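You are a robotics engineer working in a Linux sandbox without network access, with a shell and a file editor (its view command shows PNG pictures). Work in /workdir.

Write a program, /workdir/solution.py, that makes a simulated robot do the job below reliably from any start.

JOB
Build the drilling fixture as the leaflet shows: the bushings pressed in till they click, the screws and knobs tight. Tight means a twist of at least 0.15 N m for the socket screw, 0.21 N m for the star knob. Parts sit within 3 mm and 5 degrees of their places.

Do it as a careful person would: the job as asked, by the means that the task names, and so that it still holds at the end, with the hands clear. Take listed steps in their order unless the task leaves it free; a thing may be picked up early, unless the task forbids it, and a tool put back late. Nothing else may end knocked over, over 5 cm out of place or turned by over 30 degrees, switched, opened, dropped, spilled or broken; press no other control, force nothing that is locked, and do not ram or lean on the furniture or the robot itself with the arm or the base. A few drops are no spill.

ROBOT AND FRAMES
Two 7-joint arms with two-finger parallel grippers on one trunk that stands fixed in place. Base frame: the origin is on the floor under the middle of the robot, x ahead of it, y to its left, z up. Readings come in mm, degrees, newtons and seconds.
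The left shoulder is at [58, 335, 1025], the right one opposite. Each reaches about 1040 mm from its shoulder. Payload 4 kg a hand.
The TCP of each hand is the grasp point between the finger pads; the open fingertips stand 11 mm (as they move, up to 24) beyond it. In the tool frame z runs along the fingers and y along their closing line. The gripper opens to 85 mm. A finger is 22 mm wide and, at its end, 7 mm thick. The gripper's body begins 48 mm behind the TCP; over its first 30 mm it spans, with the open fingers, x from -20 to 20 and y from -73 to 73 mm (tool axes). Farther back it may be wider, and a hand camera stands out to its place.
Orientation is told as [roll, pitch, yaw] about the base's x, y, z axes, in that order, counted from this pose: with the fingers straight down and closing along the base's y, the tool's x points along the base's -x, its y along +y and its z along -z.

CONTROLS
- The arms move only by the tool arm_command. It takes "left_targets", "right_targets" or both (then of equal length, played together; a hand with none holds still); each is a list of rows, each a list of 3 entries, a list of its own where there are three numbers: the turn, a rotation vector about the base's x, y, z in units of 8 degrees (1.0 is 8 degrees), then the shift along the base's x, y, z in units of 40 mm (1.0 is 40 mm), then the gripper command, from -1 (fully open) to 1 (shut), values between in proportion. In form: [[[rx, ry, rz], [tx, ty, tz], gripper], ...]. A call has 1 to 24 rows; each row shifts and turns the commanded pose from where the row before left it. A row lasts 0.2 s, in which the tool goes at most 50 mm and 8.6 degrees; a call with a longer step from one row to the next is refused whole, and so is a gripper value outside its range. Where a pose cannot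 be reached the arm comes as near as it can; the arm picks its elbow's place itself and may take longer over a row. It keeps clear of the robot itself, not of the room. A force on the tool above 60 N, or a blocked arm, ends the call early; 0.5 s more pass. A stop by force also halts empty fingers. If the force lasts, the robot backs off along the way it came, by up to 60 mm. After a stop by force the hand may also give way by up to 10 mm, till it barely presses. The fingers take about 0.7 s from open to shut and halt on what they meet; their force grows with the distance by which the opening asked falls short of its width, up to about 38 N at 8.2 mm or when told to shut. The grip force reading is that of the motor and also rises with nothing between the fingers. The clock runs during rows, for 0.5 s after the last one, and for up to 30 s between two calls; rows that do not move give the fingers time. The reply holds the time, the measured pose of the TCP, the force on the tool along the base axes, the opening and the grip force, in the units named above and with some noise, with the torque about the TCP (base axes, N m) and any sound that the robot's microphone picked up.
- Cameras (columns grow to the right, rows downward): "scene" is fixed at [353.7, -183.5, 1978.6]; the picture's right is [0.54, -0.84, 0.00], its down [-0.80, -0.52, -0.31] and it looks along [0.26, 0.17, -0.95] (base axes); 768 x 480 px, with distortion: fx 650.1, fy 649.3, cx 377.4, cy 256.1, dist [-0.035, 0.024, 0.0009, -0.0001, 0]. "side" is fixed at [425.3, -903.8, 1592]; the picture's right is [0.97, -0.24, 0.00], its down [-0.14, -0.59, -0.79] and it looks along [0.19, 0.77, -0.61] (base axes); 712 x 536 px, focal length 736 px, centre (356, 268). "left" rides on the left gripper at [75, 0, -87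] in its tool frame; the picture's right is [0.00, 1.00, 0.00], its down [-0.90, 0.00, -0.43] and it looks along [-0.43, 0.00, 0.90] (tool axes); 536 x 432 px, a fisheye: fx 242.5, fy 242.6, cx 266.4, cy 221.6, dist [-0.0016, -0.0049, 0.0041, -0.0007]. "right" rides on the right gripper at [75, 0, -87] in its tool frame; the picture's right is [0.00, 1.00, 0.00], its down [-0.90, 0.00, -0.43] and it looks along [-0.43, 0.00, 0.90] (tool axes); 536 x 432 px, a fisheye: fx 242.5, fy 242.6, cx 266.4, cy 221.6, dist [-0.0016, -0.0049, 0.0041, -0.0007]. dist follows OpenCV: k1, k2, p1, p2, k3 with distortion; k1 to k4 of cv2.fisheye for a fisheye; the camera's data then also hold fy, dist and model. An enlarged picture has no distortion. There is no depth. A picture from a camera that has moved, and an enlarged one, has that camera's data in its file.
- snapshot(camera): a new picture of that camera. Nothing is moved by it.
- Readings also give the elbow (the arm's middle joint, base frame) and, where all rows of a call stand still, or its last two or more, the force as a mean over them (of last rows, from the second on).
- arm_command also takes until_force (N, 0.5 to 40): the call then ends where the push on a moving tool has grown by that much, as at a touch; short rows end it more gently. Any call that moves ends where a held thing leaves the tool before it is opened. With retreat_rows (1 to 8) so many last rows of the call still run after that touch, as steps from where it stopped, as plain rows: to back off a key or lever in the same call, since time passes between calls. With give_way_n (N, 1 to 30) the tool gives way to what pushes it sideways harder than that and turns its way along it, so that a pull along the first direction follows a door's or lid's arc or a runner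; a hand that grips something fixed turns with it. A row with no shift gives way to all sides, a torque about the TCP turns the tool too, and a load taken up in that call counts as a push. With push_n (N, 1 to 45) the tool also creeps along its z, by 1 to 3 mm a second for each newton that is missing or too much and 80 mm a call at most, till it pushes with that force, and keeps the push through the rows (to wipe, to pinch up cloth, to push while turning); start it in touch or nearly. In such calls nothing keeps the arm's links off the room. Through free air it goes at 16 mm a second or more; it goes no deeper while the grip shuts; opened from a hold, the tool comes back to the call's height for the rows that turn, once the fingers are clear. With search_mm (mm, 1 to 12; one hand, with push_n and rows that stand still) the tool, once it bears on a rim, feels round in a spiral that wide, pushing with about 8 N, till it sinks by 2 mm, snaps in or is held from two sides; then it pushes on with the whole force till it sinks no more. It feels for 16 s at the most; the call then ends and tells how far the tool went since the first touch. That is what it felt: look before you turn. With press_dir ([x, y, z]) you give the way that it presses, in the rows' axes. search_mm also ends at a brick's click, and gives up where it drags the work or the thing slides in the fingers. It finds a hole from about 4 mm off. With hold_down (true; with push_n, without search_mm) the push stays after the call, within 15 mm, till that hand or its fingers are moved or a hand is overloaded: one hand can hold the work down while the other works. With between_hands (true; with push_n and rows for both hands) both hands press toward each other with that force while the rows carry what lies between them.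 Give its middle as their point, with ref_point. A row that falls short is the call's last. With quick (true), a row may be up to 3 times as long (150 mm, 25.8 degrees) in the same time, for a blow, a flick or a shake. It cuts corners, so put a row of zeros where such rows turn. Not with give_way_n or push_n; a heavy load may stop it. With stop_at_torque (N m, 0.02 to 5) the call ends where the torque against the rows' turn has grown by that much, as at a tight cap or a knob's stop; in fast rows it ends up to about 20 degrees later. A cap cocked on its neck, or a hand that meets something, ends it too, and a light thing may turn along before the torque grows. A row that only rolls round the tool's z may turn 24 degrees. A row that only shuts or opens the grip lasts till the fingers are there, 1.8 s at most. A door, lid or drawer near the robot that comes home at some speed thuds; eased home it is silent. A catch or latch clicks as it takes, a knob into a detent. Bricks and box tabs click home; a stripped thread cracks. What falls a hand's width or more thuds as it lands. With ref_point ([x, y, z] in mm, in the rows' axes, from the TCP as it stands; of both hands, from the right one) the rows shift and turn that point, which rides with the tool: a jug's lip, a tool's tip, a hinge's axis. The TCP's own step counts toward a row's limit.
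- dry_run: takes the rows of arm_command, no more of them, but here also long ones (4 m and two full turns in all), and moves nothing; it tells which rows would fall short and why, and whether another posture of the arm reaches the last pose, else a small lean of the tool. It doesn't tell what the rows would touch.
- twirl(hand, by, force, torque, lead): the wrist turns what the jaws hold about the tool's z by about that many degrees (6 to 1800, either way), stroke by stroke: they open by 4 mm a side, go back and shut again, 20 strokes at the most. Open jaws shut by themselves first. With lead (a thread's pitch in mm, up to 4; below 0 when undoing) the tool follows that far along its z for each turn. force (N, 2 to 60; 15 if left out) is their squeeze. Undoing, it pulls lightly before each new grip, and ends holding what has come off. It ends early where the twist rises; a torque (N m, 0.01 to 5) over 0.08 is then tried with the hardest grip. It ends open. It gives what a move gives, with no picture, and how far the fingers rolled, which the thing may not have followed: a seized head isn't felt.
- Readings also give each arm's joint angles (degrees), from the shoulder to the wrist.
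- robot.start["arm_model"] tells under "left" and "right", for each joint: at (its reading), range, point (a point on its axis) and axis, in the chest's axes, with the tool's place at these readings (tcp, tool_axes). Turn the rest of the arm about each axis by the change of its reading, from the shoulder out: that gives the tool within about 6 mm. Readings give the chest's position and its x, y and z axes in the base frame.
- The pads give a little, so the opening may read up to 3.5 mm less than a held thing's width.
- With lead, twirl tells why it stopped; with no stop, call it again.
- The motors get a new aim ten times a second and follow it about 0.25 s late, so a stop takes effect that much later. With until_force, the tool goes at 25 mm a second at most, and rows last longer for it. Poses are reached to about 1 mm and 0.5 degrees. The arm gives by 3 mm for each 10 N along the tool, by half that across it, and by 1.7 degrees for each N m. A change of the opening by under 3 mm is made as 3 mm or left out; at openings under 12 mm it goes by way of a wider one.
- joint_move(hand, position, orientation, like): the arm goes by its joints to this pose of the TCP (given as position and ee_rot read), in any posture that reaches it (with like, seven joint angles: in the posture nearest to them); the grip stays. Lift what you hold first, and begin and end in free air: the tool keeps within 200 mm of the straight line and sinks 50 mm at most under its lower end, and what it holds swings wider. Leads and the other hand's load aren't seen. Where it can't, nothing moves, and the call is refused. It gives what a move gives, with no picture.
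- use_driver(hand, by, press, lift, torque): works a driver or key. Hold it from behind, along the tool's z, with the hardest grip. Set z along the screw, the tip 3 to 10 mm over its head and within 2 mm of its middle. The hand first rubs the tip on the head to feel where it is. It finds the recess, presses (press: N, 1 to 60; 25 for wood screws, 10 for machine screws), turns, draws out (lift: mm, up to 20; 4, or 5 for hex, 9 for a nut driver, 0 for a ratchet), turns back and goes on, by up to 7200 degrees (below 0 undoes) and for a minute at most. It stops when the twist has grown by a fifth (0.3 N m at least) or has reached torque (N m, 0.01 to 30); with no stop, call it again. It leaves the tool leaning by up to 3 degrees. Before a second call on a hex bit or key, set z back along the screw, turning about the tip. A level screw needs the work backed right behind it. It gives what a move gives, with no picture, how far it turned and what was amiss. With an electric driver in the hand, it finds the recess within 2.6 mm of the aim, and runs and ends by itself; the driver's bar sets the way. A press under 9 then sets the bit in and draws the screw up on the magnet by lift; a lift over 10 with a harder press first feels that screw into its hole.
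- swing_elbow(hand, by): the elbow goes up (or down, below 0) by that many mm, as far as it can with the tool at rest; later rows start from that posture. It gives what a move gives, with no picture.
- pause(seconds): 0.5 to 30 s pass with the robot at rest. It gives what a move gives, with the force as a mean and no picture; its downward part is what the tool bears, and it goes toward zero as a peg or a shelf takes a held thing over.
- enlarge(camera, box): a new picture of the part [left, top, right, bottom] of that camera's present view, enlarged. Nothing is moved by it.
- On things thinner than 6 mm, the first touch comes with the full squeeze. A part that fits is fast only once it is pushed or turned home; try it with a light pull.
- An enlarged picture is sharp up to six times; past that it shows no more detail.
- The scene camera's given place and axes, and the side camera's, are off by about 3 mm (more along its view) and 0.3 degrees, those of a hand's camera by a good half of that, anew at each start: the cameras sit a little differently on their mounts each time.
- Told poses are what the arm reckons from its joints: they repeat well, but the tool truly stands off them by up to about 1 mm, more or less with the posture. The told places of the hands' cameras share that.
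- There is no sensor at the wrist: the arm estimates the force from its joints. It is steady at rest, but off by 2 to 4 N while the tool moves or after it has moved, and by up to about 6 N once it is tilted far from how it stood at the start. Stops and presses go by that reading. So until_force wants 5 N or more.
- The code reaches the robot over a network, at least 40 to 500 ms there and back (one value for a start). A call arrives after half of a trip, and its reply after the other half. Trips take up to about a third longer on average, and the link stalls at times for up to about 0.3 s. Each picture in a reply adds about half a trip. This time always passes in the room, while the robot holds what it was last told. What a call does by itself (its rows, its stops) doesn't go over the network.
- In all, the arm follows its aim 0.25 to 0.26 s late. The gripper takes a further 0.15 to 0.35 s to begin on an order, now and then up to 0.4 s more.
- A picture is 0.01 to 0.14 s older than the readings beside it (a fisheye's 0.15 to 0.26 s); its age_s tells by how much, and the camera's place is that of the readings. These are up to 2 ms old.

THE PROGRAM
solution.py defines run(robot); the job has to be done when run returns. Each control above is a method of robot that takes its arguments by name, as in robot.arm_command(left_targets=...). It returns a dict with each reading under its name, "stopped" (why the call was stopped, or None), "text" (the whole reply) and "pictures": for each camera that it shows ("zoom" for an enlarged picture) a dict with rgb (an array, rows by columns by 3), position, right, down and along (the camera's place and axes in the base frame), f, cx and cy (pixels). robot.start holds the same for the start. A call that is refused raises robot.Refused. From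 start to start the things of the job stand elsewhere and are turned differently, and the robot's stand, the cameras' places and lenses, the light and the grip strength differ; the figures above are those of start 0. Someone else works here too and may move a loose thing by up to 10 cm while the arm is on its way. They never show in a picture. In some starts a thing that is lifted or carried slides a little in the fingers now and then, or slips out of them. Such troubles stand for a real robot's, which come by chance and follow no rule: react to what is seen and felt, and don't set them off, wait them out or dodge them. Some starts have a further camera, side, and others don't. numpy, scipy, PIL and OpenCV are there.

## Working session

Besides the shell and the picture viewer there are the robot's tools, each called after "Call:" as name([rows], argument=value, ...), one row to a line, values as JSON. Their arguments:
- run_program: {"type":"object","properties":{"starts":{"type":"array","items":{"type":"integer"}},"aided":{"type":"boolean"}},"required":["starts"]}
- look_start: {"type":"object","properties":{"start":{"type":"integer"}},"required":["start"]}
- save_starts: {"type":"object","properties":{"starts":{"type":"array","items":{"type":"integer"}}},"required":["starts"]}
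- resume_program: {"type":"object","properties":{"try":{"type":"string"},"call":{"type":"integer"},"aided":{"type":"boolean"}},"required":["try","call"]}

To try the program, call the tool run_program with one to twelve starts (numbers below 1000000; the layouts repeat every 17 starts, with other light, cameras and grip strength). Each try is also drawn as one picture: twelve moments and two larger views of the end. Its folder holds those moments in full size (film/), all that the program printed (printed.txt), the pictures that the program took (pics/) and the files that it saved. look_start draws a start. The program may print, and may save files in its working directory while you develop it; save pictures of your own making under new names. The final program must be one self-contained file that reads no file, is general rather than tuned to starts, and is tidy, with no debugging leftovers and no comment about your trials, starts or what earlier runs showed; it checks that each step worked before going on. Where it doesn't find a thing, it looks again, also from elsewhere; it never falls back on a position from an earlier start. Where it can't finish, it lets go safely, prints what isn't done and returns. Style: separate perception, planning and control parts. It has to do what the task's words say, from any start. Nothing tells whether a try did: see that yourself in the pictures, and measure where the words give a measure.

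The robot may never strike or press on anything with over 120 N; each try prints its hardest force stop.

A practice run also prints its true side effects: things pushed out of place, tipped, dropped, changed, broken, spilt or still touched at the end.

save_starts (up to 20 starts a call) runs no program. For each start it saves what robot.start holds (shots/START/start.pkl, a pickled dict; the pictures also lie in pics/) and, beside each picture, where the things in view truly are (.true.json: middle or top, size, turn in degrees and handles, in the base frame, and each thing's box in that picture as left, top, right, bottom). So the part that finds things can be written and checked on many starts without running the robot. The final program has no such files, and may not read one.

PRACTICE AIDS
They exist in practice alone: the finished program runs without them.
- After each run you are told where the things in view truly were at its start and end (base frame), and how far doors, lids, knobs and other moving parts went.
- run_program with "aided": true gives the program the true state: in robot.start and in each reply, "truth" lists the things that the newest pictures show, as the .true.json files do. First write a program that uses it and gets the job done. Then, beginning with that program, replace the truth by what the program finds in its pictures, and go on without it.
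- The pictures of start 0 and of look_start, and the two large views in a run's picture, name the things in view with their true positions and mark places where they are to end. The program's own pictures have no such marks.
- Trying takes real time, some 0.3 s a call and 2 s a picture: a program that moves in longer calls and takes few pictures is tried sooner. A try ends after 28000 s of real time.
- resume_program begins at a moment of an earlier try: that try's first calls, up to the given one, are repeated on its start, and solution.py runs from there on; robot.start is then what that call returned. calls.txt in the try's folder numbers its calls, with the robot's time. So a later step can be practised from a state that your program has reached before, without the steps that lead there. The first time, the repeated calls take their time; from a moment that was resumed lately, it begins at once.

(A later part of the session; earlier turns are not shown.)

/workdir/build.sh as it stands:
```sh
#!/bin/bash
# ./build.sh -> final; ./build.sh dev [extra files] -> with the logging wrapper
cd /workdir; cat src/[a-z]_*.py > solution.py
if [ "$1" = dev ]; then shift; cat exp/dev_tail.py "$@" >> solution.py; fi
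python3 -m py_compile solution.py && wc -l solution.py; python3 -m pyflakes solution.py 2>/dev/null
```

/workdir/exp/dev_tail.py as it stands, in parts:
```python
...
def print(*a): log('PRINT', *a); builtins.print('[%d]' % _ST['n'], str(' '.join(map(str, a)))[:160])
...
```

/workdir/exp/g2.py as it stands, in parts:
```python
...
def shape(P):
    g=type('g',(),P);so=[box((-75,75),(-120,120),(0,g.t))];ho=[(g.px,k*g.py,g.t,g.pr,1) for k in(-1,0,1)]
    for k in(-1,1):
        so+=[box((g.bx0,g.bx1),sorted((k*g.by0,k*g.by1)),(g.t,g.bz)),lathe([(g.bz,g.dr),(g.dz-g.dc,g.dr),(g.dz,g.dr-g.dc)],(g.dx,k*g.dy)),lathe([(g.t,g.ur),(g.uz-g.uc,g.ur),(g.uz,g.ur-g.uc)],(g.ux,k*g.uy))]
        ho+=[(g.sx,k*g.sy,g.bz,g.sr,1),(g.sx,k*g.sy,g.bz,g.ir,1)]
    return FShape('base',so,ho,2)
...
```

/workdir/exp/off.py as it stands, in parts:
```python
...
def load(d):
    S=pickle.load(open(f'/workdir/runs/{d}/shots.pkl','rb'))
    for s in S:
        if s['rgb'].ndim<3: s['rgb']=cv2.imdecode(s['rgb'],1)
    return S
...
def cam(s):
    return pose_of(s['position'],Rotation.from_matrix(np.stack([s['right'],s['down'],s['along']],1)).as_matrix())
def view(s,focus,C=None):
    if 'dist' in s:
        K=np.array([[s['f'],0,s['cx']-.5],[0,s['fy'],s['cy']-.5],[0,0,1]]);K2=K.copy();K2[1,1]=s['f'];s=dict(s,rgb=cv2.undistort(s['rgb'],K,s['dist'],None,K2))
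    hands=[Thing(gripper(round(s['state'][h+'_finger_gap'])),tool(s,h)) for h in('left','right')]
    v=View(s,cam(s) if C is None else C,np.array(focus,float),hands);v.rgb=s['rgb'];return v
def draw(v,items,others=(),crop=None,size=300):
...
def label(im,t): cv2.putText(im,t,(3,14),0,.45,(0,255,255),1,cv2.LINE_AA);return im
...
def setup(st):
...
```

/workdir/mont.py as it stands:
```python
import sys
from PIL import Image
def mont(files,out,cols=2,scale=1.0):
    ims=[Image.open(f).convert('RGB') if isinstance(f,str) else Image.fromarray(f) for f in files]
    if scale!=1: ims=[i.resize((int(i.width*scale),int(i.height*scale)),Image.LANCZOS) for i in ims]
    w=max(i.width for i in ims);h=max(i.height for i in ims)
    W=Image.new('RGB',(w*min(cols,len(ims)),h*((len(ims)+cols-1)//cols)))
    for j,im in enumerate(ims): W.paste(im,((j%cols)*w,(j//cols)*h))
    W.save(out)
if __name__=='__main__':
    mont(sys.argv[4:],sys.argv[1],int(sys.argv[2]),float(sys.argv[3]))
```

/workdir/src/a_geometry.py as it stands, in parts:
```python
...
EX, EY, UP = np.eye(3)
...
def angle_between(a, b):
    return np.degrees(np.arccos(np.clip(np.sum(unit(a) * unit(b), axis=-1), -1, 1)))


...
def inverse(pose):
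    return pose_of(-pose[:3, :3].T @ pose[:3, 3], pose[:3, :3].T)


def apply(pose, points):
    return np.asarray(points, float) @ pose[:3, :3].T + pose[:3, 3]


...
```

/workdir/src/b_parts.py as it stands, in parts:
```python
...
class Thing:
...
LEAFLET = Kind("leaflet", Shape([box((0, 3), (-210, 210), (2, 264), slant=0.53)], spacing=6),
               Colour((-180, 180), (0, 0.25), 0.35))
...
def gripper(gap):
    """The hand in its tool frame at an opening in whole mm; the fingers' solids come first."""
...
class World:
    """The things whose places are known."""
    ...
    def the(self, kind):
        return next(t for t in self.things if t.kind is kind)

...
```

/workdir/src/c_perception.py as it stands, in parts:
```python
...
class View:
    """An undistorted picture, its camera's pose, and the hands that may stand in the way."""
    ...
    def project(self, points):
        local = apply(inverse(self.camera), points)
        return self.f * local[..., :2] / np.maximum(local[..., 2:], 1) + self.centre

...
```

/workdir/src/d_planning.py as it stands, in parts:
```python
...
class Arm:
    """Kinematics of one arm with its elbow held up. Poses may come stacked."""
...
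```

```bash
cd /workdir; bash build.sh dev
```

```text
2041 solution.py
```

Call:
run_program(starts=[4,2,11])

```text
start 4: the program ran to its end; ended at 1355 s after 513 calls; force stops 0; side effects: none; picture: runs/011_start4/film.png
truly, at the start (base frame, mm): bushing bridge middle [715.0, 100.0, 763.0], turned 0.0 degrees; fixture fence middle [715.0, 32.0, 767.0], turned 0.0 degrees; stop pin middle [747.0, -345.0, 773.0], turned -90.0 degrees; socket screw middle [565.0, -429.0, 754.0], turned -122.0 degrees; socket screw middle [698.0, -420.0, 754.0], turned -67.0 degrees; star knob middle [745.0, 157.0, 762.0], turned -27.0 degrees; star knob middle [814.0, 299.0, 753.0], turned -121.0 degrees; red drill bushing middle [705.0, -345.0, 770.0], turned -90.0 degrees; yellow drill bushing middle [610.0, -345.0, 770.0], turned -90.0 degrees; green drill bushing middle [657.0, -345.0, 770.0], turned -90.0 degrees; t-handle hex key middle [760.0, -435.0, 812.0], turned -90.0 degrees; fixture parts board middle [715.0, -150.0, 769.0], turned -90.0 degrees; drilling fixture base middle [725.0, -150.0, 777.0], turned -90.0 degrees
truly, at the end (base frame, mm): bushing bridge middle [705.0, -150.0, 796.0], turned -90.0 degrees; fixture fence middle [715.0, 32.0, 767.0], turned 0.0 degrees; stop pin middle [747.0, -345.0, 773.0], turned -90.0 degrees; socket screw middle [705.0, -230.0, 794.0], turned 149.0 degrees; socket screw middle [705.0, -70.0, 794.0], turned -140.0 degrees; star knob middle [745.0, 157.0, 762.0], turned -27.0 degrees; star knob middle [814.0, 299.0, 753.0], turned -121.0 degrees; red drill bushing middle [705.0, -345.0, 770.0], turned -90.0 degrees; yellow drill bushing middle [610.0, -345.0, 770.0], turned -90.0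 degrees; green drill bushing middle [657.0, -345.0, 770.0], turned -90.0 degrees
[377] twist 0.0 0.1 -0.04 (0.10000000000002274, 6.10081884278955)
[382] twist -0.03 -0.09 -0.2 (0.0, 6.201698362704633)
[406] twist 0.02 -0.01 -0.16 (0.2236067977500044, 6.400780389939071)
[411] twist -0.16 -0.02 -0.12 (0.09999999999999432, 6.100000000000013)
[417] Setback: the right screw has not gone down.
[433] twist -0.08 -0.01 -0.15 (0.19999999999998863, 6.402520295139061)
[438] twist -0.14 -0.12 -0.24 (0.22360679774992814, 5.6000000000000085)
[444] Setback: the right screw has not gone down.
[461] twist 0.04 0.13 -0.05 (0.0, 5.800861268734073)
[466] twist -0.06 0.04 -0.05 (0.09999999999999432, 5.900846647896732)
[472] Setback: the right screw has not gone down.
[472] Giving up: the right screw has not gone down.
[513] Not done: right screw, red bushing, yellow bushing, green bushing, fence, left knob, right knob, stop pin.
[513] real 1493 cpu 119 sim 1351

start 2: the program ran to its end; ended at 1213 s after 479 calls; force stops 0; side effects: none; picture: runs/011_start2/film.png
truly, at the start (base frame, mm): bushing bridge middle [613.0, 281.0, 754.0], turned -140.0 degrees; fixture fence middle [715.0, 82.0, 767.0], turned 0.0 degrees; stop pin middle [747.0, -295.0, 773.0], turned -90.0 degrees; socket screw middle [618.0, -388.0, 754.0], turned -165.0 degrees; socket screw middle [619.0, -168.0, 754.0], turned 144.0 degrees; star knob middle [555.0, 23.0, 762.0], turned -76.0 degrees; star knob middle [793.0, 246.0, 762.0], turned -56.0 degrees; red drill bushing middle [705.0, -295.0, 770.0], turned -90.0 degrees; yellow drill bushing middle [610.0, -295.0, 770.0], turned -90.0 degrees; green drill bushing middle [657.0, -295.0, 770.0], turned -90.0 degrees;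 t-handle hex key middle [760.0, -385.0, 812.0], turned -90.0 degrees; drilling fixture base middle [725.0, -100.0, 777.0], turned -90.0 degrees
truly, at the end (base frame, mm): bushing bridge middle [706.0, -101.0, 796.0], turned -90.0 degrees; fixture fence middle [715.0, 82.0, 767.0], turned 0.0 degrees; stop pin middle [747.0, -295.0, 773.0], turned -90.0 degrees; socket screw middle [706.0, -181.0, 794.0], turned 151.0 degrees; socket screw middle [706.0, -21.0, 794.0], turned -148.0 degrees; star knob middle [588.0, -375.0, 762.0], turned -90.0 degrees; star knob middle [793.0, 246.0, 762.0], turned -56.0 degrees; red drill bushing middle [705.0, -295.0, 770.0], turned -90.0 degrees; yellow drill bushing middle [610.0, -295.0, 770.0], turned -90.0 degrees; green drill bushing middle [657.0, -295.0, 770.0], turned -90.0 degrees
[97] Setback: the bridge does not go in.
[374] twist 0.03 0.06 -0.05 (0.14142135623732657, 6.199999999999995)
[379] twist -0.04 -0.01 -0.1 (0.0, 5.999999999999989)
[390] Setback: the right screw is not in its seat.
[408] twist -0.1 0.03 0.01 (0.0, 1.5999999999999819)
[413] twist 0.03 0.1 -0.02 (0.2236067977500044, 6.102422704419673)
[419] Setback: the right screw has not gone down.
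[437] twist -0.05 0.08 0.02 (0.3605551275463706, 4.201189774542755)
[442] twist 0.1 -0.09 -0.16 (0.22360679774991543, 5.999999999999994)
[448] Setback: the right screw is not in its seat.
[448] Giving up: the right screw is not in its seat.
[479] Not done: right screw, red bushing, yellow bushing, green bushing, fence, left knob, right knob, stop pin.
[479] real 1357 cpu 128 sim 1211

start 11: the program ran to its end; ended at 444 s after 203 calls; force stops 0; side effects: none; picture: runs/011_start11/film.png
truly, at the start (base frame, mm): bushing bridge middle [867.0, -137.0, 756.0], turned -91.0 degrees; fixture fence middle [715.0, 32.0, 767.0], turned 0.0 degrees; stop pin middle [747.0, -345.0, 773.0], turned -90.0 degrees; socket screw middle [604.0, -419.0, 754.0], turned -34.0 degrees; socket screw middle [620.0, -199.0, 754.0], turned -137.0 degrees; star knob middle [705.0, 170.0, 762.0], turned 10.0 degrees; star knob middle [669.0, 264.0, 753.0], turned 71.0 degrees; red drill bushing middle [705.0, -345.0, 770.0], turned -90.0 degrees; yellow drill bushing middle [610.0, -345.0, 770.0], turned -90.0 degrees; green drill bushing middle [657.0, -345.0, 770.0], turned -90.0 degrees; t-handle hex key middle [760.0, -435.0, 812.0], turned -90.0 degrees; fixture parts board middle [715.0, -150.0, 769.0], turned -90.0 degrees; drilling fixture base middle [725.0, -150.0, 777.0], turned -90.0 degrees
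truly, at the end (base frame, mm): bushing bridge middle [867.0, -137.0, 756.0], turned -91.0 degrees; fixture fence middle [715.0, 32.0, 767.0], turned 0.0 degrees; stop pin middle [747.0, -345.0, 773.0], turned -90.0 degrees; socket screw middle [604.0, -419.0, 754.0], turned -34.0 degrees; socket screw middle [620.0, -199.0, 754.0], turned -137.0 degrees; star knob middle [705.0, 170.0, 762.0], turned 10.0 degrees; star knob middle [669.0, 264.0, 753.0], turned 71.0 degrees; red drill bushing middle [705.0, -345.0, 770.0], turned -90.0 degrees; yellow drill bushing middle [610.0, -345.0, 770.0], turned -90.0 degrees; green drill bushing middle [657.0, -345.0, 770.0], turned -90.0 degrees
[72] Setback: the fingers cannot get at the bridge.
[93] Setback: the fingers cannot get at the bridge.
[115] Setback: the fingers cannot get at the bridge.
[136] Setback: the fingers cannot get at the bridge.
[157] Setback: the fingers cannot get at the bridge.
[178] Setback: the fingers cannot get at the bridge.
[200] Setback: the fingers cannot get at the bridge.
[200] Giving up: the fingers cannot get at the bridge.
[203] Not done: bridge, left screw, right screw, red bushing, yellow bushing, green bushing, fence, left knob, right knob, stop pin.
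[203] real 420 cpu 157 sim 444
```

```bash
cd /workdir; awk -F'[[ ]' '$2>=355 && $2<=446' runs/011_start4/log.txt | cut -c1-330
```

```text
[355 568s]   #338 fit base [ 656.7 -150.7  749.3] t0.1 y0.4 d[ 0.63 -0.62 -0.38] a0.2 (0.0s)
[355 568s]   #339 agreement base 0.85 (0.0s)
[356 568s] >> seated left screw socket screw
[356 568s]   #340 refit socket screw 0.88 [637.1 -70.2 812. ] t1.3 y-142.9 d[ 1.77 -0.08  0.67] a3.4 (0.1s)
[356 568s]   SEATED left screw [0.8 0.6 8.6] t1.3 y-143.2
[357 570s]    . arm_c r 3  [638.1, -70.1, 863.4] [0.1, 0.2, -142.8] F [1.2, 1.2, 1.9] T [-0.34, 0.22, -0.04] g 22.9 q [  6  62 -50  55  44  79  -9]  
[358 572s]    . arm_c r 4 {'until_force': 8} [636.9, -70.5, 845.7] [0.1, 0.1, -142.9] F [0.5, 1.1, 2.2] T [-0.32, 0.14, -0.04] g 22.9 q [  6  63 -50  57  44  77 -10]  
[359 573s]    . arm_c r 1  [637.4, -69.5, 847.2] [-0.1, 0.0, -142.9] F [0.0, 0.8, -0.4] T [-0.24, 0.1, -0.15] g 22.9 q [  6  63 -50  56  44  77 -10]  
[360 574s]    . arm_c r 1  [637.3, -71.3, 846.8] [-0.1, -0.1, -142.9] F [0.3, 1.2, 0.3] T [-0.38, 0.07, -0.1] g 22.9 q [  6  63 -50  56  44  77 -10]  
[361 575s]    . arm_c r 1  [637.4, -69.7, 846.9] [-0.1, -0.1, -142.9] F [0.4, 1.0, 0.1] T [-0.3, 0.17, -0.08] g 22.9 q [  6  63 -50  56  44  77 -10]  
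[362 576s]    . arm_c r 1  [637.4, -69.7, 846.8] [-0.1, -0.1, -142.9] F [0.5, 1.1, 0.3] T [-0.29, 0.2, -0.06] g 22.9 q [  6  63 -50  56  44  77 -10]  
[363 577s]    . arm_c r 1  [636.3, -70.7, 846.6] [0.4, 0.0, -142.9] F [1.5, 0.5, 1.1] T [-0.26, 0.31, -0.06] g 22.9 q [  6  63 -51  57  46  78 -11]  
[364 578s]    . arm_c r 1  [638.1, -70.4, 847.1] [-0.1, 0.0, -142.9] F [0.4, 0.2, 1.2] T [-0.21, 0.09, -0.05] g 22.9 q [  6  63 -52  56  46  78 -10]  
[365 579s]    . arm_c r 1  [637.4, -69.3, 847.1] [-0.1, 0.0, -142.9] F [0.7, -0.3, 1.1] T [-0.05, 0.13, -0.02] g 22.9 q [  6  63 -51  56  46  78 -10]  
[366 580s]    . arm_c r 1  [637.8, -71.1, 846.3] [-0.1, 0.0, -142.9] F [0.0, 0.0, 1.0] T [-0.1, 0.11, -0.03] g 22.9 q [  6  63 -51  56  46  78 -10]  
[367 580s]    . arm_c r 1  [636.6, -70.2, 847.6] [-0.1, 0.0, -142.9] F [0.7, 0.0, 0.2] T [-0.17, 0.17, -0.03] g 22.9 q [  6  63 -51  56  45  78 -10]  
[368 582s]    . arm_c r 1  [637.4, -69.7, 846.0] [0.4, 0.0, -142.9] F [1.3, 0.3, 2.2] T [-0.31, 0.38, -0.07] g 22.9 q [  6  63 -51  56  46  78 -11]  
[369 583s]    . arm_c r 5 {'until_force': 8} [637.3, -70.3, 838.3] [-0.1, -0.1, -142.9] F [0.8, 1.5, 1.4] T [-0.35, 0.21, 0.05] g 22.9 q [  6  64 -51  57  46  77 -10]  
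[370 647s]    . twirl r 0 {'by': 1200, 'force': 30, 'lead': 1.25, 'torque': 0.3} [636.2, -70.4, 835.1] [0.0, -0.3, 26.6] F [0.0, 0.4, 1.1] T [-0.2, 0.06, -0.07] g 18.4 q [  36   56   29   60  -26   69 -163]  {'fingers rolled': '910.0', 'strokes': '6'}
[371 719s]    . twirl r 0 {'by': 1200, 'force': 30, 'lead': 1.25, 'torque': 0.3} [635.3, -70.7, 831.7] [-0.7, -0.1, 26.0] F [0.4, 2.1, 0.4] T [-0.44, 0.09, 0.03] g 18.4 q [  39   57   34   60  -29   70 -162]  {'fingers rolled': '900.0', 'strokes': '6'}
[372 794s]    . twirl r 0 {'by': 1200, 'force': 30, 'lead': 1.25, 'torque': 0.3} [635.9, -70.7, 831.1] [0.1, 0.0, -179.1] F [0.2, 0.0, 1.7] T [-0.1, 0.06, -0.06] g 18.4 q [ 24  55   0  59   0  66 -24] STOP the twist at the wrist rose to the torque asked for {'fingers rolled': '552.0', 'strokes': '7'}
[373 795s]    . arm_c r 1  [635.9, -70.7, 831.1] [0.1, 0.0, -179.1] F [0.1, 0.0, 1.8] T [-0.11, 0.05, 0.0] g 12.4 q [ 24  55   0  59   0  66 -24]  
[374 800s]    . arm_c r 12 {'stop_at_torque': 0.3} [635.9, -70.7, 831.1] [0.0, 0.0, 175.4] F [0.3, 0.4, 0.8] T [-0.12, 0.01, 0.16] g 12.8 q [ 24  55   1  59  -1  66 -28]  
[375 802s]    . arm_c r 3  [635.9, -70.7, 831.1] [0.0, 0.0, 175.1] F [0.3, 0.4, 0.7] T [-0.11, -0.04, 0.1] g 12.8 q [ 24  55   1  59  -1  66 -29]  
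[376 803s]    . arm_c r 1  [636.0, -70.8, 831.1] [0.0, 0.0, 174.8] F [0.4, 0.4, 0.6] T [-0.14, 0.02, -0.04] g 23.6 q [ 24  55   1  59  -1  66 -29]  
[377 804s]    . arm_c r 3  [636.0, -70.7, 831.1] [0.0, 0.0, 174.8] F [0.3, 0.4, 0.6] T [-0.13, 0.01, -0.04] g 23.6 q [ 24  55   1  59  -1  66 -29]  
[377 804s] PRINT twist 0.0 0.1 -0.04 (0.10000000000002274, 6.10081884278955)
[378 806s]    . arm_c r 1  [636.0, -70.7, 831.1] [0.0, 0.0, 174.9] F [0.6, 0.7, 0.7] T [-0.16, 0.02, -0.03] g 12.8 q [ 24  55   1  59  -1  66 -29]  
[379 810s]    . arm_c r 12 {'stop_at_torque': 0.3} [636.0, -70.7, 831.1] [-0.1, -0.1, 169.3] F [0.9, -0.5, 1.6] T [-0.02, 0.16, -0.05] g 12.8 q [ 25  55   2  59  -2  66 -34]  
[380 812s]    . arm_c r 3  [636.0, -70.7, 831.1] [-0.1, -0.1, 169.2] F [0.8, -0.4, 1.6] T [0.01, 0.14, -0.09] g 12.8 q [ 25  55   2  59  -2  66 -34]  
[381 813s]    . arm_c r 1  [636.0, -70.7, 831.1] [-0.1, -0.1, 168.7] F [0.5, -0.2, 1.6] T [0.0, 0.13, -0.21] g 22.9 q [ 25  55   2  59  -2  66 -34]  
[382 814s]    . arm_c r 3  [636.0, -70.7, 831.1] [-0.1, -0.1, 168.7] F [0.5, -0.2, 1.7] T [-0.01, 0.14, -0.2] g 22.9 q [ 25  55   2  59  -2  66 -34]  
[382 814s] PRINT twist -0.03 -0.09 -0.2 (0.0, 6.201698362704633)
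[383 817s]    . arm_c r 8  [635.6, -70.4, 875.9] [-0.1, 0.0, 168.7] F [0.0, 0.4, 0.0] T [-0.26, 0.12, -0.07] g 22.9 q [ 25  52   2  56  -2  72 -34]  
[384 818s]    . arm_c r 1  [635.4, -70.4, 875.4] [-0.1, -0.1, 168.7] F [-0.1, 0.3, 0.2] T [-0.26, 0.09, -0.06] g 22.9 q [ 25  52   2  56  -2  72 -34]  
[386 820s]    . arm_c r 6  [635.8, -70.6, 869.7] [0.1, 0.0, -155.5] F [1.1, -0.3, 1.1] T [-0.18, 0.25, -0.02] g 22.9 q [22 53 -5 56  5 71 -2]  
[387 820s]   #342 fit base [ 657.1 -150.6  749.8] t0.1 y0.2 d[ 1.03 -0.59  0.1 ] a0.4 (0.0s)
[387 820s]   #343 agreement base 0.84 (0.0s)
[388 820s] >> seated left screw socket screw
[388 820s]   #344 refit socket screw 0.95 [637.5 -70.5 804.4] t1.5 y-114.4 d[ 1.74 -1.01 -7.85] a28.4 (0.4s)
[388 820s]   SEATED left screw [0.7 0.2 0.6] t1.5 y-114.6
[388 820s] >> tighten right screw
[389 822s]    . arm_c r 1  [635.8, -70.4, 869.9] [0.1, 0.0, -155.6] F [1.1, -0.2, 1.0] T [-0.19, 0.24, -0.02] g 22.9 q [22 53 -5 56  5 71 -2]  
[391 825s]    . arm_c r 7  [636.9, -229.8, 870.9] [-0.1, 0.2, -170.3] F [0.6, 2.2, 0.4] T [-0.39, -0.01, -0.18] g 22.9 q [ 8 46 -3 70  2 64 -1]  
[392 825s]   #346 fit base [ 656.9 -151.   748.7] t0.2 y0.3 d[ 0.86 -0.94 -0.97] a0.4 (0.0s)
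[392 825s]   #347 agreement base 0.80 (0.0s)
[393 825s] >> seated right screw socket screw
[393 825s]   #348 refit socket screw 0.92 [ 637.8 -230.4  811.7] t0.9 y-163.6 d[ 1.05 -0.22  1.27] a3.2 (0.1s)
[393 825s]   SEATED right screw [0.4 0.6 8.8] t1.1 y-163.8
[394 827s]    . arm_c r 2  [638.2, -231.2, 861.0] [0.4, -0.3, -163.4] F [0.3, 0.3, 2.3] T [-0.19, -0.08, -0.1] g 22.9 q [ 8 47 -4 70  4 64  4]  
[395 828s]    . arm_c r 3 {'until_force': 8} [637.2, -230.1, 847.2] [0.1, 0.2, -163.5] F [1.2, 0.6, 0.4] T [-0.06, 0.19, 0.15] g 22.9 q [ 8 48 -4 71  4 61  4]  
[396 829s]    . arm_c r 1  [638.2, -230.4, 846.9] [-0.3, -0.1, -163.5] F [-0.5, 0.5, 1.3] T [-0.06, 0.01, 0.08] g 22.9 q [ 7 48 -4 71  3 61  5]  
[397 830s]    . arm_c r 1  [637.6, -230.1, 846.3] [0.0, 0.1, -163.8] F [0.4, 0.9, 0.6] T [-0.13, 0.13, 0.02] g 22.9 q [ 8 48 -4 71  3 61  4]  
[398 832s]    . arm_c r 5 {'until_force': 8} [637.2, -230.9, 837.4] [-0.1, -0.1, -163.3] F [0.5, -0.1, 1.6] T [-0.04, 0.2, -0.13] g 22.9 q [ 8 48 -4 72  4 60  5]  
[399 896s]    . twirl r 0 {'by': 1200, 'force': 30, 'lead': 1.25, 'torque': 0.3} [637.0, -230.5, 834.3] [-0.5, -0.2, 6.0] F [0.9, 0.7, 1.5] T [-0.3, 0.3, -0.09] g 18.4 q [  30   53   42   74  -35   66 -160]  {'fingers rolled': '910.0', 'strokes': '6'}
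[400 955s]    . twirl r 0 {'by': 1200, 'force': 30, 'lead': 1.25, 'torque': 0.3} [636.4, -231.0, 832.3] [-0.4, 0.3, 6.0] F [0.6, 0.4, -0.4] T [-0.15, 0.15, 0.12] g 18.4 q [  30   54   42   73  -35   66 -160]  {'fingers rolled': '720.0', 'strokes': '5'}
[401 1017s]    . twirl r 0 {'by': 1200, 'force': 30, 'lead': 1.25, 'torque': 0.3} [636.9, -231.3, 831.0] [0.2, 0.3, 63.5] F [-0.5, -0.3, 0.6] T [-0.02, -0.03, -0.03] g 18.4 q [  24   51   28   73  -24   63 -110] STOP the twist at the wrist rose to the torque asked for {'fingers rolled': '501.0', 'strokes': '6'}
[402 1018s]    . arm_c r 1  [636.9, -231.3, 831.0] [0.3, 0.3, 63.6] F [-0.5, -0.3, 0.5] T [-0.05, -0.03, 0.02] g 12.4 q [  24   51   28   73  -24   63 -110]  
[403 1022s]    . arm_c r 12 {'stop_at_torque': 0.3} [637.0, -231.1, 831.0] [0.3, 0.2, 57.8] F [0.1, 0.2, 0.4] T [-0.22, 0.15, 0.01] g 12.8 q [  24   51   29   73  -25   63 -115]  
[404 1024s]    . arm_c r 3  [637.0, -231.1, 831.0] [0.3, 0.2, 57.7] F [-0.2, 0.4, 0.5] T [-0.29, 0.08, -0.01] g 12.8 q [  24   51   29   73  -25   63 -115]  
[405 1025s]    . arm_c r 1  [637.0, -231.1, 831.0] [0.3, 0.2, 57.1] F [0.1, 0.4, 0.2] T [-0.25, 0.12, -0.17] g 23.6 q [  24   51   29   73  -25   63 -115]  
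[406 1027s]    . arm_c r 3  [637.0, -231.1, 831.0] [0.3, 0.2, 57.2] F [0.1, 0.5, 0.2] T [-0.25, 0.12, -0.16] g 23.6 q [  24   51   29   73  -25   63 -115]  
[406 1027s] PRINT twist 0.02 -0.01 -0.16 (0.2236067977500044, 6.400780389939071)
[407 1028s]    . arm_c r 1  [637.0, -231.1, 831.0] [0.3, 0.2, 57.2] F [0.1, 0.4, 0.3] T [-0.24, 0.14, -0.16] g 12.8 q [  24   51   29   73  -25   63 -115]  
[408 1033s]    . arm_c r 12 {'stop_at_torque': 0.3} [637.1, -231.2, 831.0] [0.3, 0.2, 51.7] F [0.8, 0.3, 0.4] T [-0.17, 0.13, 0.03] g 12.8 q [  25   51   31   73  -26   63 -120]  
[409 1034s]    . arm_c r 3  [637.0, -231.2, 831.0] [0.3, 0.2, 51.6] F [0.3, 0.6, 1.0] T [-0.15, 0.15, -0.02] g 12.8 q [  25   51   31   73  -26   63 -120]  
[410 1036s]    . arm_c r 1  [637.0, -231.2, 831.0] [0.3, 0.2, 51.1] F [0.2, 0.6, 0.3] T [-0.23, 0.02, -0.13] g 22.9 q [  25   51   31   73  -27   63 -120]  
[411 1037s]    . arm_c r 3  [637.0, -231.2, 831.0] [0.3, 0.2, 51.1] F [0.3, 0.6, 0.2] T [-0.21, 0.02, -0.12] g 22.9 q [  25   51   31   73  -27   63 -120]  
[411 1037s] PRINT twist -0.16 -0.02 -0.12 (0.09999999999999432, 6.100000000000013)
[412 1039s]    . arm_c r 8  [637.0, -230.7, 875.9] [0.3, 0.2, 51.1] F [0.2, 1.4, -1.5] T [-0.29, 0.06, -0.11] g 22.9 q [  25   48   32   70  -25   69 -122]  
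[413 1040s]    . arm_c r 1  [637.1, -231.0, 876.1] [0.3, 0.2, 51.1] F [0.2, 1.3, -1.4] T [-0.27, 0.05, -0.1] g 22.9 q [  25   48   32   70  -25   69 -122]  
[415 1045s]    . arm_c r 20  [637.4, -231.2, 870.3] [0.1, 0.1, -170.1] F [0.6, -0.1, -0.3] T [-0.15, 0.11, -0.1] g 22.9 q [ 9 46 -2 70  2 64 -1]  
[416 1045s]   #350 fit base [ 656.3 -151.5  749.1] t0.1 y0.2 d[ 0.18 -1.41 -0.62] a0.4 (0.0s)
[416 1045s]   #351 agreement base 0.83 (0.0s)
[417 1045s] >> seated right screw socket screw
[417 1045s]   #352 refit socket screw 0.94 [ 638.3 -231.3  805. ] t1.8 y-162.6 d[ 1.04 -1.78 -7.49] a1.3 (0.4s)
[417 1045s]   SEATED right screw [1.7 0.3 1.8] t1.7 y-162.8
[417 1045s] PRINT Setback: the right screw has not gone down.
[417 1045s] >> let_go
[417 1045s] >> tighten right screw
[418 1048s]    . arm_c r 1  [637.0, -231.2, 870.3] [0.1, 0.1, -170.2] F [0.5, -0.1, 0.2] T [-0.13, 0.1, -0.13] g 22.9 q [ 9 46 -2 70  2 64 -1]  
[419 1048s]   #353 fit base [ 656.7 -151.9  749.6] t0.0 y0.3 d[ 0.64 -1.81 -0.07] a0.3 (0.0s)
[419 1048s]   #354 agreement base 0.82 (0.0s)
[420 1048s] >> seated right screw socket screw
[420 1048s]   #355 refit socket screw 0.93 [ 638.4 -231.1  805.3] t1.8 y-153.5 d[-0.17 -0.89 -0.19] a8.8 (0.0s)
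[420 1048s]   SEATED right screw [1.3 0.9 1.7] t1.8 y-153.8
[421 1050s]    . arm_c r 3  [638.2, -231.1, 855.5] [-0.2, -0.1, -153.2] F [-0.2, 0.7, 0.6] T [-0.21, -0.01, -0.01] g 22.9 q [ 6 48 -6 70  5 63 14]  
[422 1051s]    . arm_c r 4 {'until_force': 8} [637.7, -231.0, 840.5] [0.2, 0.0, -153.8] F [0.9, 1.2, 2.1] T [-0.22, 0.17, -0.17] g 22.9 q [ 7 48 -6 72  5 60 13]  
[423 1052s]    . arm_c r 1  [638.9, -231.4, 839.7] [-0.2, -0.1, -153.4] F [0.7, 0.2, 1.7] T [-0.18, 0.04, -0.1] g 22.9 q [ 6 49 -6 71  5 61 14]  
[424 1053s]    . arm_c r 1  [638.1, -230.7, 840.5] [-0.2, -0.1, -153.3] F [0.6, -0.2, 0.7] T [-0.21, 0.09, -0.13] g 22.9 q [ 6 48 -6 71  5 61 14]  
[425 1054s]    . arm_c r 1  [638.2, -231.4, 840.2] [0.3, 0.0, -153.3] F [-0.7, -0.2, 0.4] T [-0.07, -0.11, -0.14] g 22.9 q [ 7 48 -6 72  5 60 13]  
[426 1056s]    . arm_c r 5 {'until_force': 8} [638.2, -231.4, 830.9] [0.3, 0.1, -153.8] F [0.2, 0.6, 1.4] T [-0.31, 0.0, -0.11] g 22.9 q [ 7 49 -6 72  5 59 13]  
[427 1125s]    . twirl r 0 {'by': 1200, 'force': 30, 'lead': 1.25, 'torque': 0.3} [637.5, -230.0, 830.6] [-0.3, -0.4, -175.1] F [0.1, 0.0, 0.8] T [-0.24, 0.05, -0.26] g 19.6 q [ 9 49 -1 72  0 60 -5]  {'fingers rolled': '371.0', 'strokes': '9'}
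[428 1156s]    . twirl r 0 {'by': 1200, 'force': 30, 'lead': 1.25, 'torque': 0.3} [636.3, -230.9, 831.2] [0.3, -0.5, 108.7] F [0.0, 0.2, 0.3] T [-0.22, -0.05, -0.1] g 18.4 q [ 18  49  18  72 -16  61 -70] STOP the twist at the wrist rose to the torque asked for {'fingers rolled': '57.0', 'strokes': '5'}
[429 1157s]    . arm_c r 1  [636.3, -230.9, 831.2] [0.3, -0.5, 108.8] F [-0.1, 0.2, 0.5] T [-0.2, -0.06, -0.08] g 12.8 q [ 18  49  18  72 -16  61 -70]  
[430 1162s]    . arm_c r 12 {'stop_at_torque': 0.3} [636.3, -231.1, 831.2] [0.2, -0.6, 103.0] F [0.8, 0.4, 0.6] T [-0.3, 0.16, 0.03] g 12.8 q [ 19  50  19  73 -18  61 -74]  
[431 1164s]    . arm_c r 3  [636.3, -231.1, 831.2] [0.2, -0.6, 102.9] F [1.5, 0.5, 0.6] T [-0.3, 0.15, -0.01] g 12.8 q [ 19  50  19  73 -18  61 -74]  
[432 1165s]    . arm_c r 1  [636.3, -231.1, 831.2] [0.2, -0.6, 102.4] F [0.9, 0.5, 0.5] T [-0.31, 0.15, -0.15] g 22.9 q [ 19  50  20  73 -18  61 -75]  
[433 1166s]    . arm_c r 3  [636.3, -231.1, 831.2] [0.2, -0.6, 102.4] F [0.9, 0.5, 0.6] T [-0.31, 0.16, -0.15] g 22.9 q [ 19  50  20  73 -18  61 -75]  
[433 1166s] PRINT twist -0.08 -0.01 -0.15 (0.19999999999998863, 6.402520295139061)
[434 1168s]    . arm_c r 1  [636.3, -231.2, 831.2] [0.2, -0.6, 102.4] F [0.5, 0.3, 0.6] T [-0.29, 0.05, -0.14] g 12.8 q [ 19  50  20  73 -18  61 -75]  
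[435 1172s]    . arm_c r 12 {'stop_at_torque': 0.3} [636.2, -231.0, 831.2] [0.2, -0.6, 96.8] F [1.2, 0.2, 1.7] T [-0.22, 0.2, -0.06] g 13.1 q [ 20  50  21  73 -19  61 -80]  
[436 1173s]    . arm_c r 3  [636.2, -231.0, 831.2] [0.2, -0.6, 96.8] F [1.5, 0.3, 1.7] T [-0.24, 0.28, -0.12] g 13.1 q [ 20  50  21  73 -19  61 -80]  
[437 1174s]    . arm_c r 1  [636.2, -231.1, 831.3] [0.2, -0.6, 96.8] F [1.2, 0.4, 1.7] T [-0.23, 0.21, -0.23] g 22.9 q [ 20  50  21  73 -19  61 -80]  
[438 1176s]    . arm_c r 3  [636.2, -231.0, 831.2] [0.2, -0.6, 96.8] F [1.2, 0.3, 1.7] T [-0.21, 0.22, -0.24] g 22.9 q [ 20  50  21  73 -19  61 -80]  
[438 1176s] PRINT twist -0.14 -0.12 -0.24 (0.22360679774992814, 5.6000000000000085)
[439 1178s]    . arm_c r 8  [636.2, -231.0, 876.6] [0.2, -0.6, 96.8] F [0.8, 0.3, -1.1] T [-0.19, 0.07, -0.15] g 22.9 q [ 20  46  22  70 -18  67 -81]  
[440 1179s]    . arm_c r 1  [636.2, -231.1, 876.1] [0.2, -0.6, 96.8] F [0.9, 0.4, -0.9] T [-0.19, 0.07, -0.15] g 22.9 q [ 20  46  22  70 -18  67 -81]  
[442 1183s]    . arm_c r 14  [638.4, -229.5, 868.7] [-0.1, 0.0, -170.2] F [1.2, 0.4, 1.8] T [-0.22, 0.19, 0.02] g 22.9 q [ 9 46 -1 70  1 64  0]  
[443 1183s]   #357 fit base [ 657.1 -150.8  749.7] t0.1 y-0.1 d[ 1.01 -0.7  -0.  ] a0.7 (0.0s)
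[443 1183s]   #358 agreement base 0.79 (0.0s)
[444 1183s] >> seated right screw socket screw
[444 1183s]   #359 refit socket screw 0.93 [ 638.  -230.2  805. ] t1.9 y-160.4 d[-0.15 -0.76 -0.34] a7.2 (0.1s)
[444 1183s]   SEATED right screw [1.1 0.5 1.3] t1.9 y-160.3
[444 1183s] PRINT Setback: the right screw has not gone down.
[444 1183s] >> let_go
[444 1183s] >> tighten right screw
[445 1185s]    . arm_c r 1  [638.1, -230.1, 869.7] [-0.1, 0.0, -170.3] F [1.4, -0.1, 1.2] T [-0.14, 0.21, -0.01] g 22.9 q [ 9 46 -1 70  1 64  0]  
[446 1185s]   #360 fit base [ 657.  -150.5  749.3] t0.1 y-0.1 d[ 0.94 -0.4  -0.42] a0.7 (0.0s)
[446 1185s]   #361 agreement base 0.78 (0.0s)
```

View /workdir/runs/011_start4/film.png

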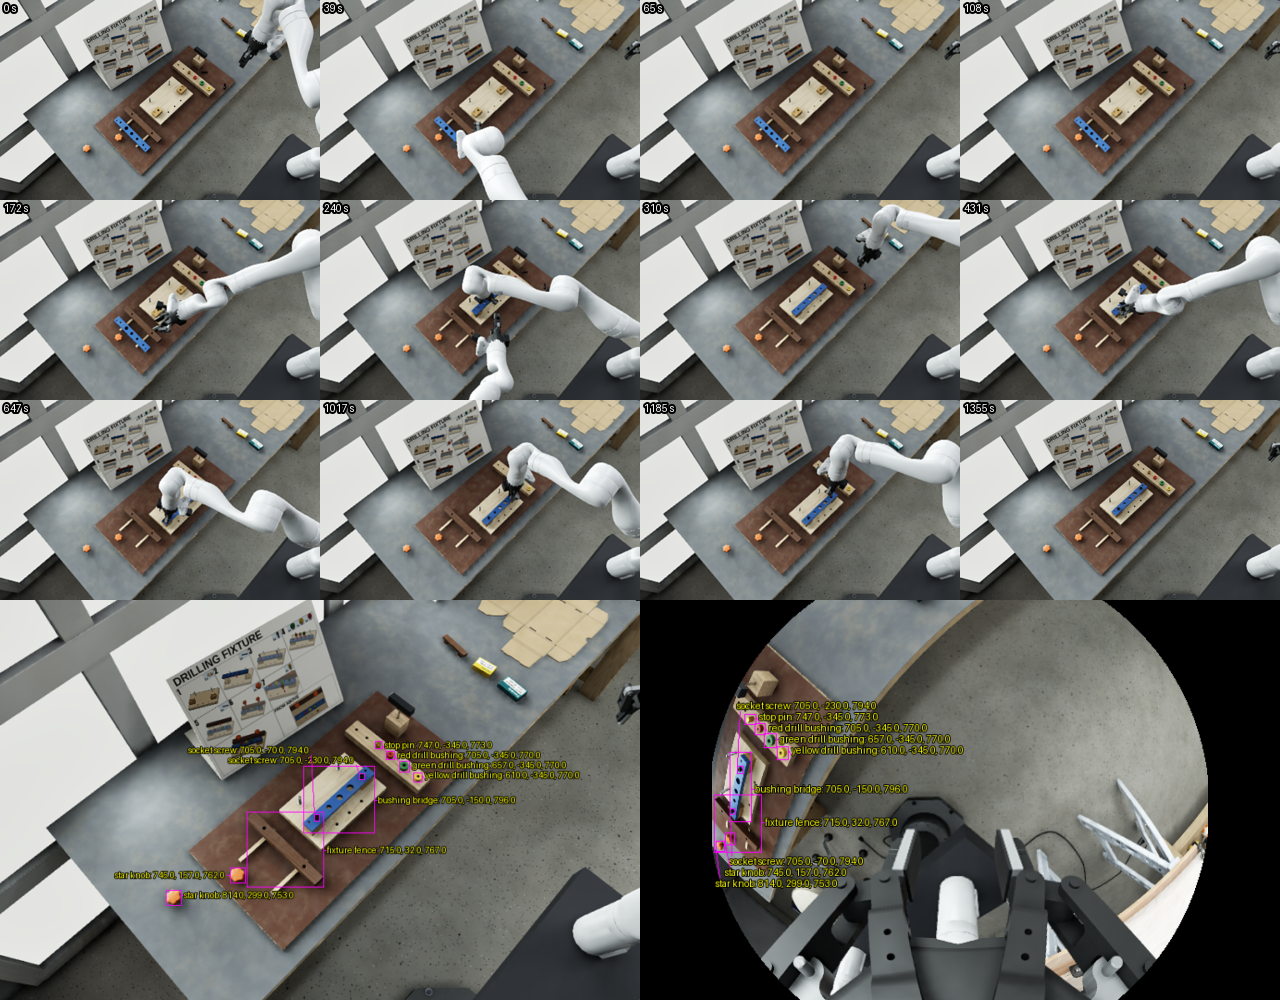

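```bash
cd /workdir; export OMP_NUM_THREADS=1; python3 - <<'E'
exec(open('exp/off.py').read())
S=load('004_start4'); print([(s['tag'],s['cam']) for s in S][:60])
S=load('009_start0'); print([(s['tag'],s['cam']) for s in S])
E
ls pics | head -50
```

```text
[('park', 'scene'), ('base', 'right'), ('base', 'right'), ('base', 'right'), ('base', 'right'), ('base', 'right'), ('base', 'right'), ('base', 'right'), ('base', 'right'), ('block', 'right'), ('block', 'right'), ('block', 'right'), ('block', 'right'), ('block', 'right'), ('block', 'right'), ('stud', 'right'), ('stud', 'right'), ('pinhole', 'right'), ('rack', 'right'), ('rack', 'right'), ('rack', 'right'), ('bars', 'left'), ('bars', 'left'), ('bars', 'left'), ('bars', 'left'), ('bars', 'left'), ('knob', 'left'), ('knob', 'left'), ('knob', 'left'), ('heldyellow', 'right'), ('sideyellow', 'left'), ('heldgreen', 'right'), ('sidegreen', 'left'), ('heldred', 'right'), ('sidered', 'left'), ('heldpin', 'right'), ('sidepin', 'left'), ('gripper', 'left'), ('gripper', 'left')]
[('park', 'scene'), ('tile', 'scene'), ('tile', 'scene'), ('tile', 'scene'), ('tile', 'scene'), ('tile', 'scene'), ('tile', 'scene'), ('tile', 'scene'), ('tile', 'scene'), ('base', 'scene'), ('leaflet', 'scene'), ('bushing bridge', 'scene'), ('fixture fence', 'scene'), ('stop pin', 'scene'), ('socket screw', 'scene'), ('socket screw', 'scene'), ('star knob', 'scene'), ('star knob', 'scene'), ('red drill bushing', 'scene'), ('yellow drill bushing', 'scene'), ('green drill bushing', 'scene'), ('calib', 'left'), ('calib', 'left'), ('calib', 'left'), ('calib', 'left'), ('bushing bridge', 'left'), ('star knob', 'left'), ('star knob', 'left'), ('fixture fence', 'left'), ('calib', 'right'), ('calib', 'right'), ('calib', 'right'), ('calib', 'right'), ('socket screw',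 'right'), ('socket screw', 'right'), ('stop pin', 'right'), ('red drill bushing', 'right'), ('yellow drill bushing', 'right'), ('green drill bushing', 'right')]
a.png
b.png
m0.png
m1.png
m2.png
```

```bash
cd /workdir; export OMP_NUM_THREADS=1; python3 - <<'E'
exec(open('exp/off.py').read())
S,TR,Y,w,C=setup(0)
s=[s for s in S if s['tag']=='leaflet'][0]
L=w.the(LEAFLET)
v=view(s,L.middle,C@inverse(cam([x for x in S if x['tag']=='base'][0]))@cam(s))
c=apply(L.pose,[(0.53*264,210,264),(0.53*264,-210,264),(0,-210,2),(0,210,2)])
H=cv2.getPerspectiveTransform(v.project(c).astype(np.float32),np.float32([[20,20],[1280,20],[1280,910],[20,910]]))
cv2.imwrite('pics/a.png',cv2.warpPerspective(s['rgb'],H,(1300,930),flags=cv2.INTER_CUBIC)[...,::-1])
E
```

```text
(no output)
```

View /workdir/pics/a.png

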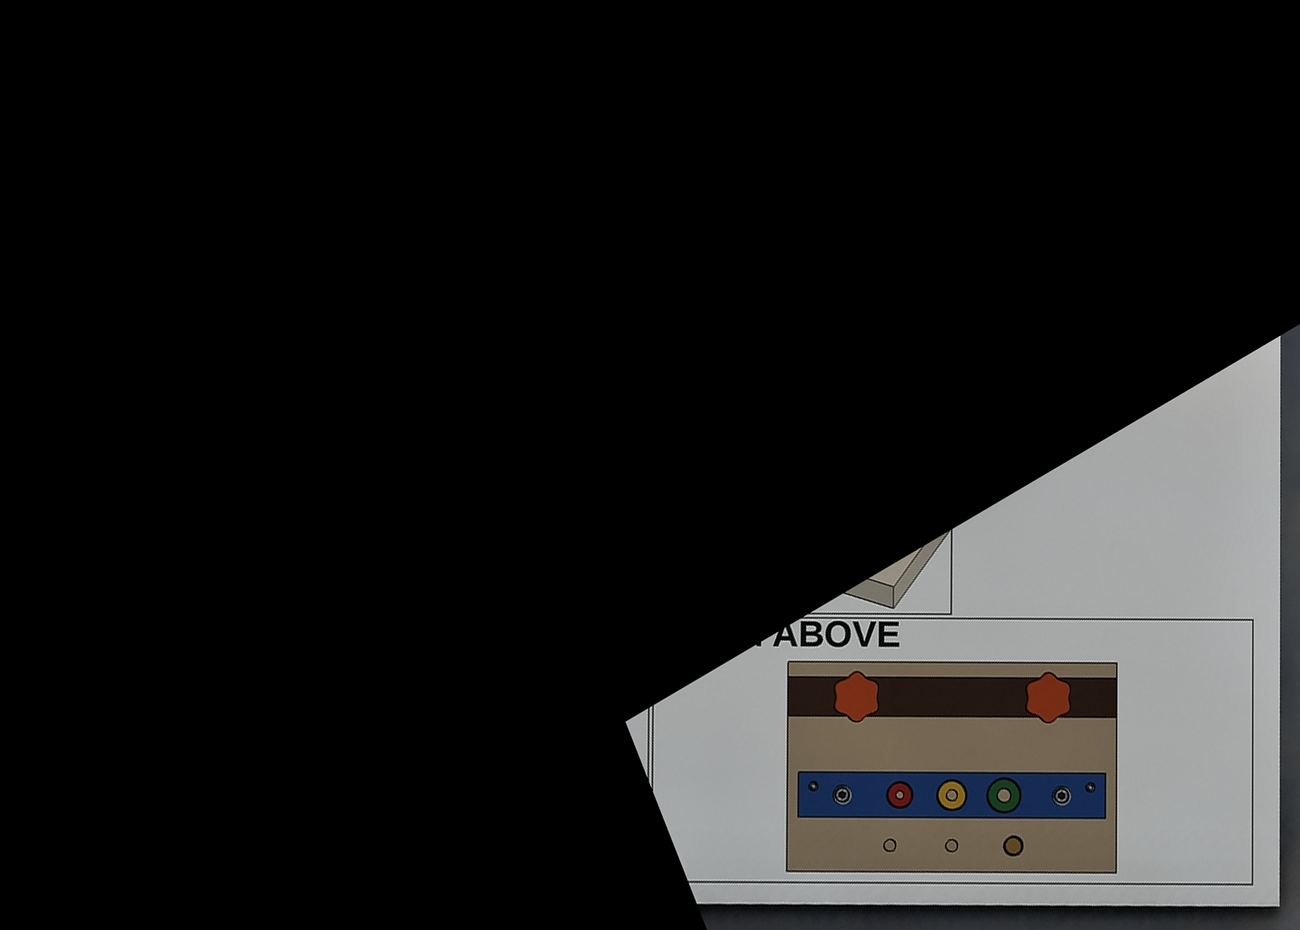

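```bash
cd /workdir; export OMP_NUM_THREADS=1; cat > exp/rp.py <<'E'
"""Replay helpers: R=Run('011_start4'); name,args,res=R[i]; R.show([i,...])"""
exec(open('/workdir/exp/off.py').read())
import os
KINDS={k.name:k for k in list(globals().values()) if isinstance(k,Kind)}
class Run:
    def __init__(s,d):
        s.d='/workdir/runs/'+d; s.rec=pickle.load(open(s.d+'/rec.pkl','rb'))
        ns=[int(l.split()[0]) for l in open(s.d+'/calls.txt') if l.split()[3].startswith('enlarge') and 'refus' not in l]
        fs=sorted(glob.glob(s.d+'/pics/*_zoom.png'),key=lambda f:int(os.path.basename(f).split('_')[0]))
        s.files=dict(zip(ns,fs)); s.arms={n:Arm(n,[0,0,1024.7]) for n in('left','right')}
        if len(ns)!=len(fs): print('pics',len(ns),len(fs))
    def dec(s,x):
        if isinstance(x,tuple) and x and isinstance(x[0],str):
            if x[0]=='view':
                f=f'{s.d}/v{x[1]}.jpg'; rgb=cv2.imread(s.files.get(x[1],f) if not os.path.exists(f) else f)[...,::-1].copy()
                v=View(dict(x[2],rgb=rgb),x[3],x[4],s.dec(x[5]));v.rgb=rgb;v.truth=x[6];v.n=x[1];return v
            if x[0]=='kind': return gripper(x[2]) if x[1]=='hand' else KINDS[x[1]]
            if x[0]=='thing': return Thing(s.dec(x[1]),x[2],x[3])
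            if x[0]=='world': return World(s.dec(x[1]))
            if x[0]=='arm': return s.arms[x[1]]
        if isinstance(x,list): return [s.dec(e) for e in x]
        return x
    def __getitem__(s,i):
        name,n,a,r=s.rec[i]; return name,s.dec(a),s.dec(r)
    def tiles(s,i,size=400,k=1.5):
        name,a,r=s[i];kind=a[0]
        if name=='find': views,pose,others=[a[1]],r[0][1] if r else None,a[2].things
        elif name in('credit','agreement'): views,pose,others=a[2],a[1],a[3] if len(a)>3 else ()
        elif name=='fit': views,pose,others=a[2],r,a[5] if len(a)>5 else ()
        elif name=='refit': views,pose,others=a[2],r[1],a[4] if len(a)>4 else ()
        if pose is None: return [label(cv2.resize(v.rgb,(size,size)),f'#{i}') for v in views]
        return [label(draw(v,[(kind,pose)],others,(apply(pose,kind.shape.middle),kind.shape.radius*(k if kind.small else 1)),size),f'#{i} {name}') for v in views]
    def show(s,ids,cols=3,size=400,k=1.5,out='/workdir/pics/a.png'):
        sheet([t for i in ids for t in s.tiles(i,size,k)],cols,out)
def sheet(T,cols=3,out='/workdir/pics/a.png'):
    cols=min(cols,len(T));T=T+[T[0]*0]*(-len(T)%cols)
    cv2.imwrite(out,np.vstack([np.hstack(T[i:i+cols]) for i in range(0,len(T),cols)])[...,::-1])
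def P(p): return '%s t%.1f y%.1f' % (p[:3, 3].round(1), angle_between(p[:3, 2], UP), np.degrees(np.arctan2(p[1, 0], p[0, 0])))
E
python3 - <<'E'
exec(open('exp/rp.py').read())
R=Run('011_start4');name,a,r=R[39];print(name,a[0].name)
v=a[2][0]
c=apply(r,[(0.53*264,210,264),(0.53*264,-210,264),(0,-210,2),(0,210,2)])
H=cv2.getPerspectiveTransform(v.project(c).astype(np.float32),np.float32([[20,20],[1280,20],[1280,910],[20,910]]))
cv2.imwrite('pics/a.png',cv2.warpPerspective(v.rgb,H,(1300,930),flags=cv2.INTER_CUBIC)[...,::-1])
E
```

```text
fit leaflet
```

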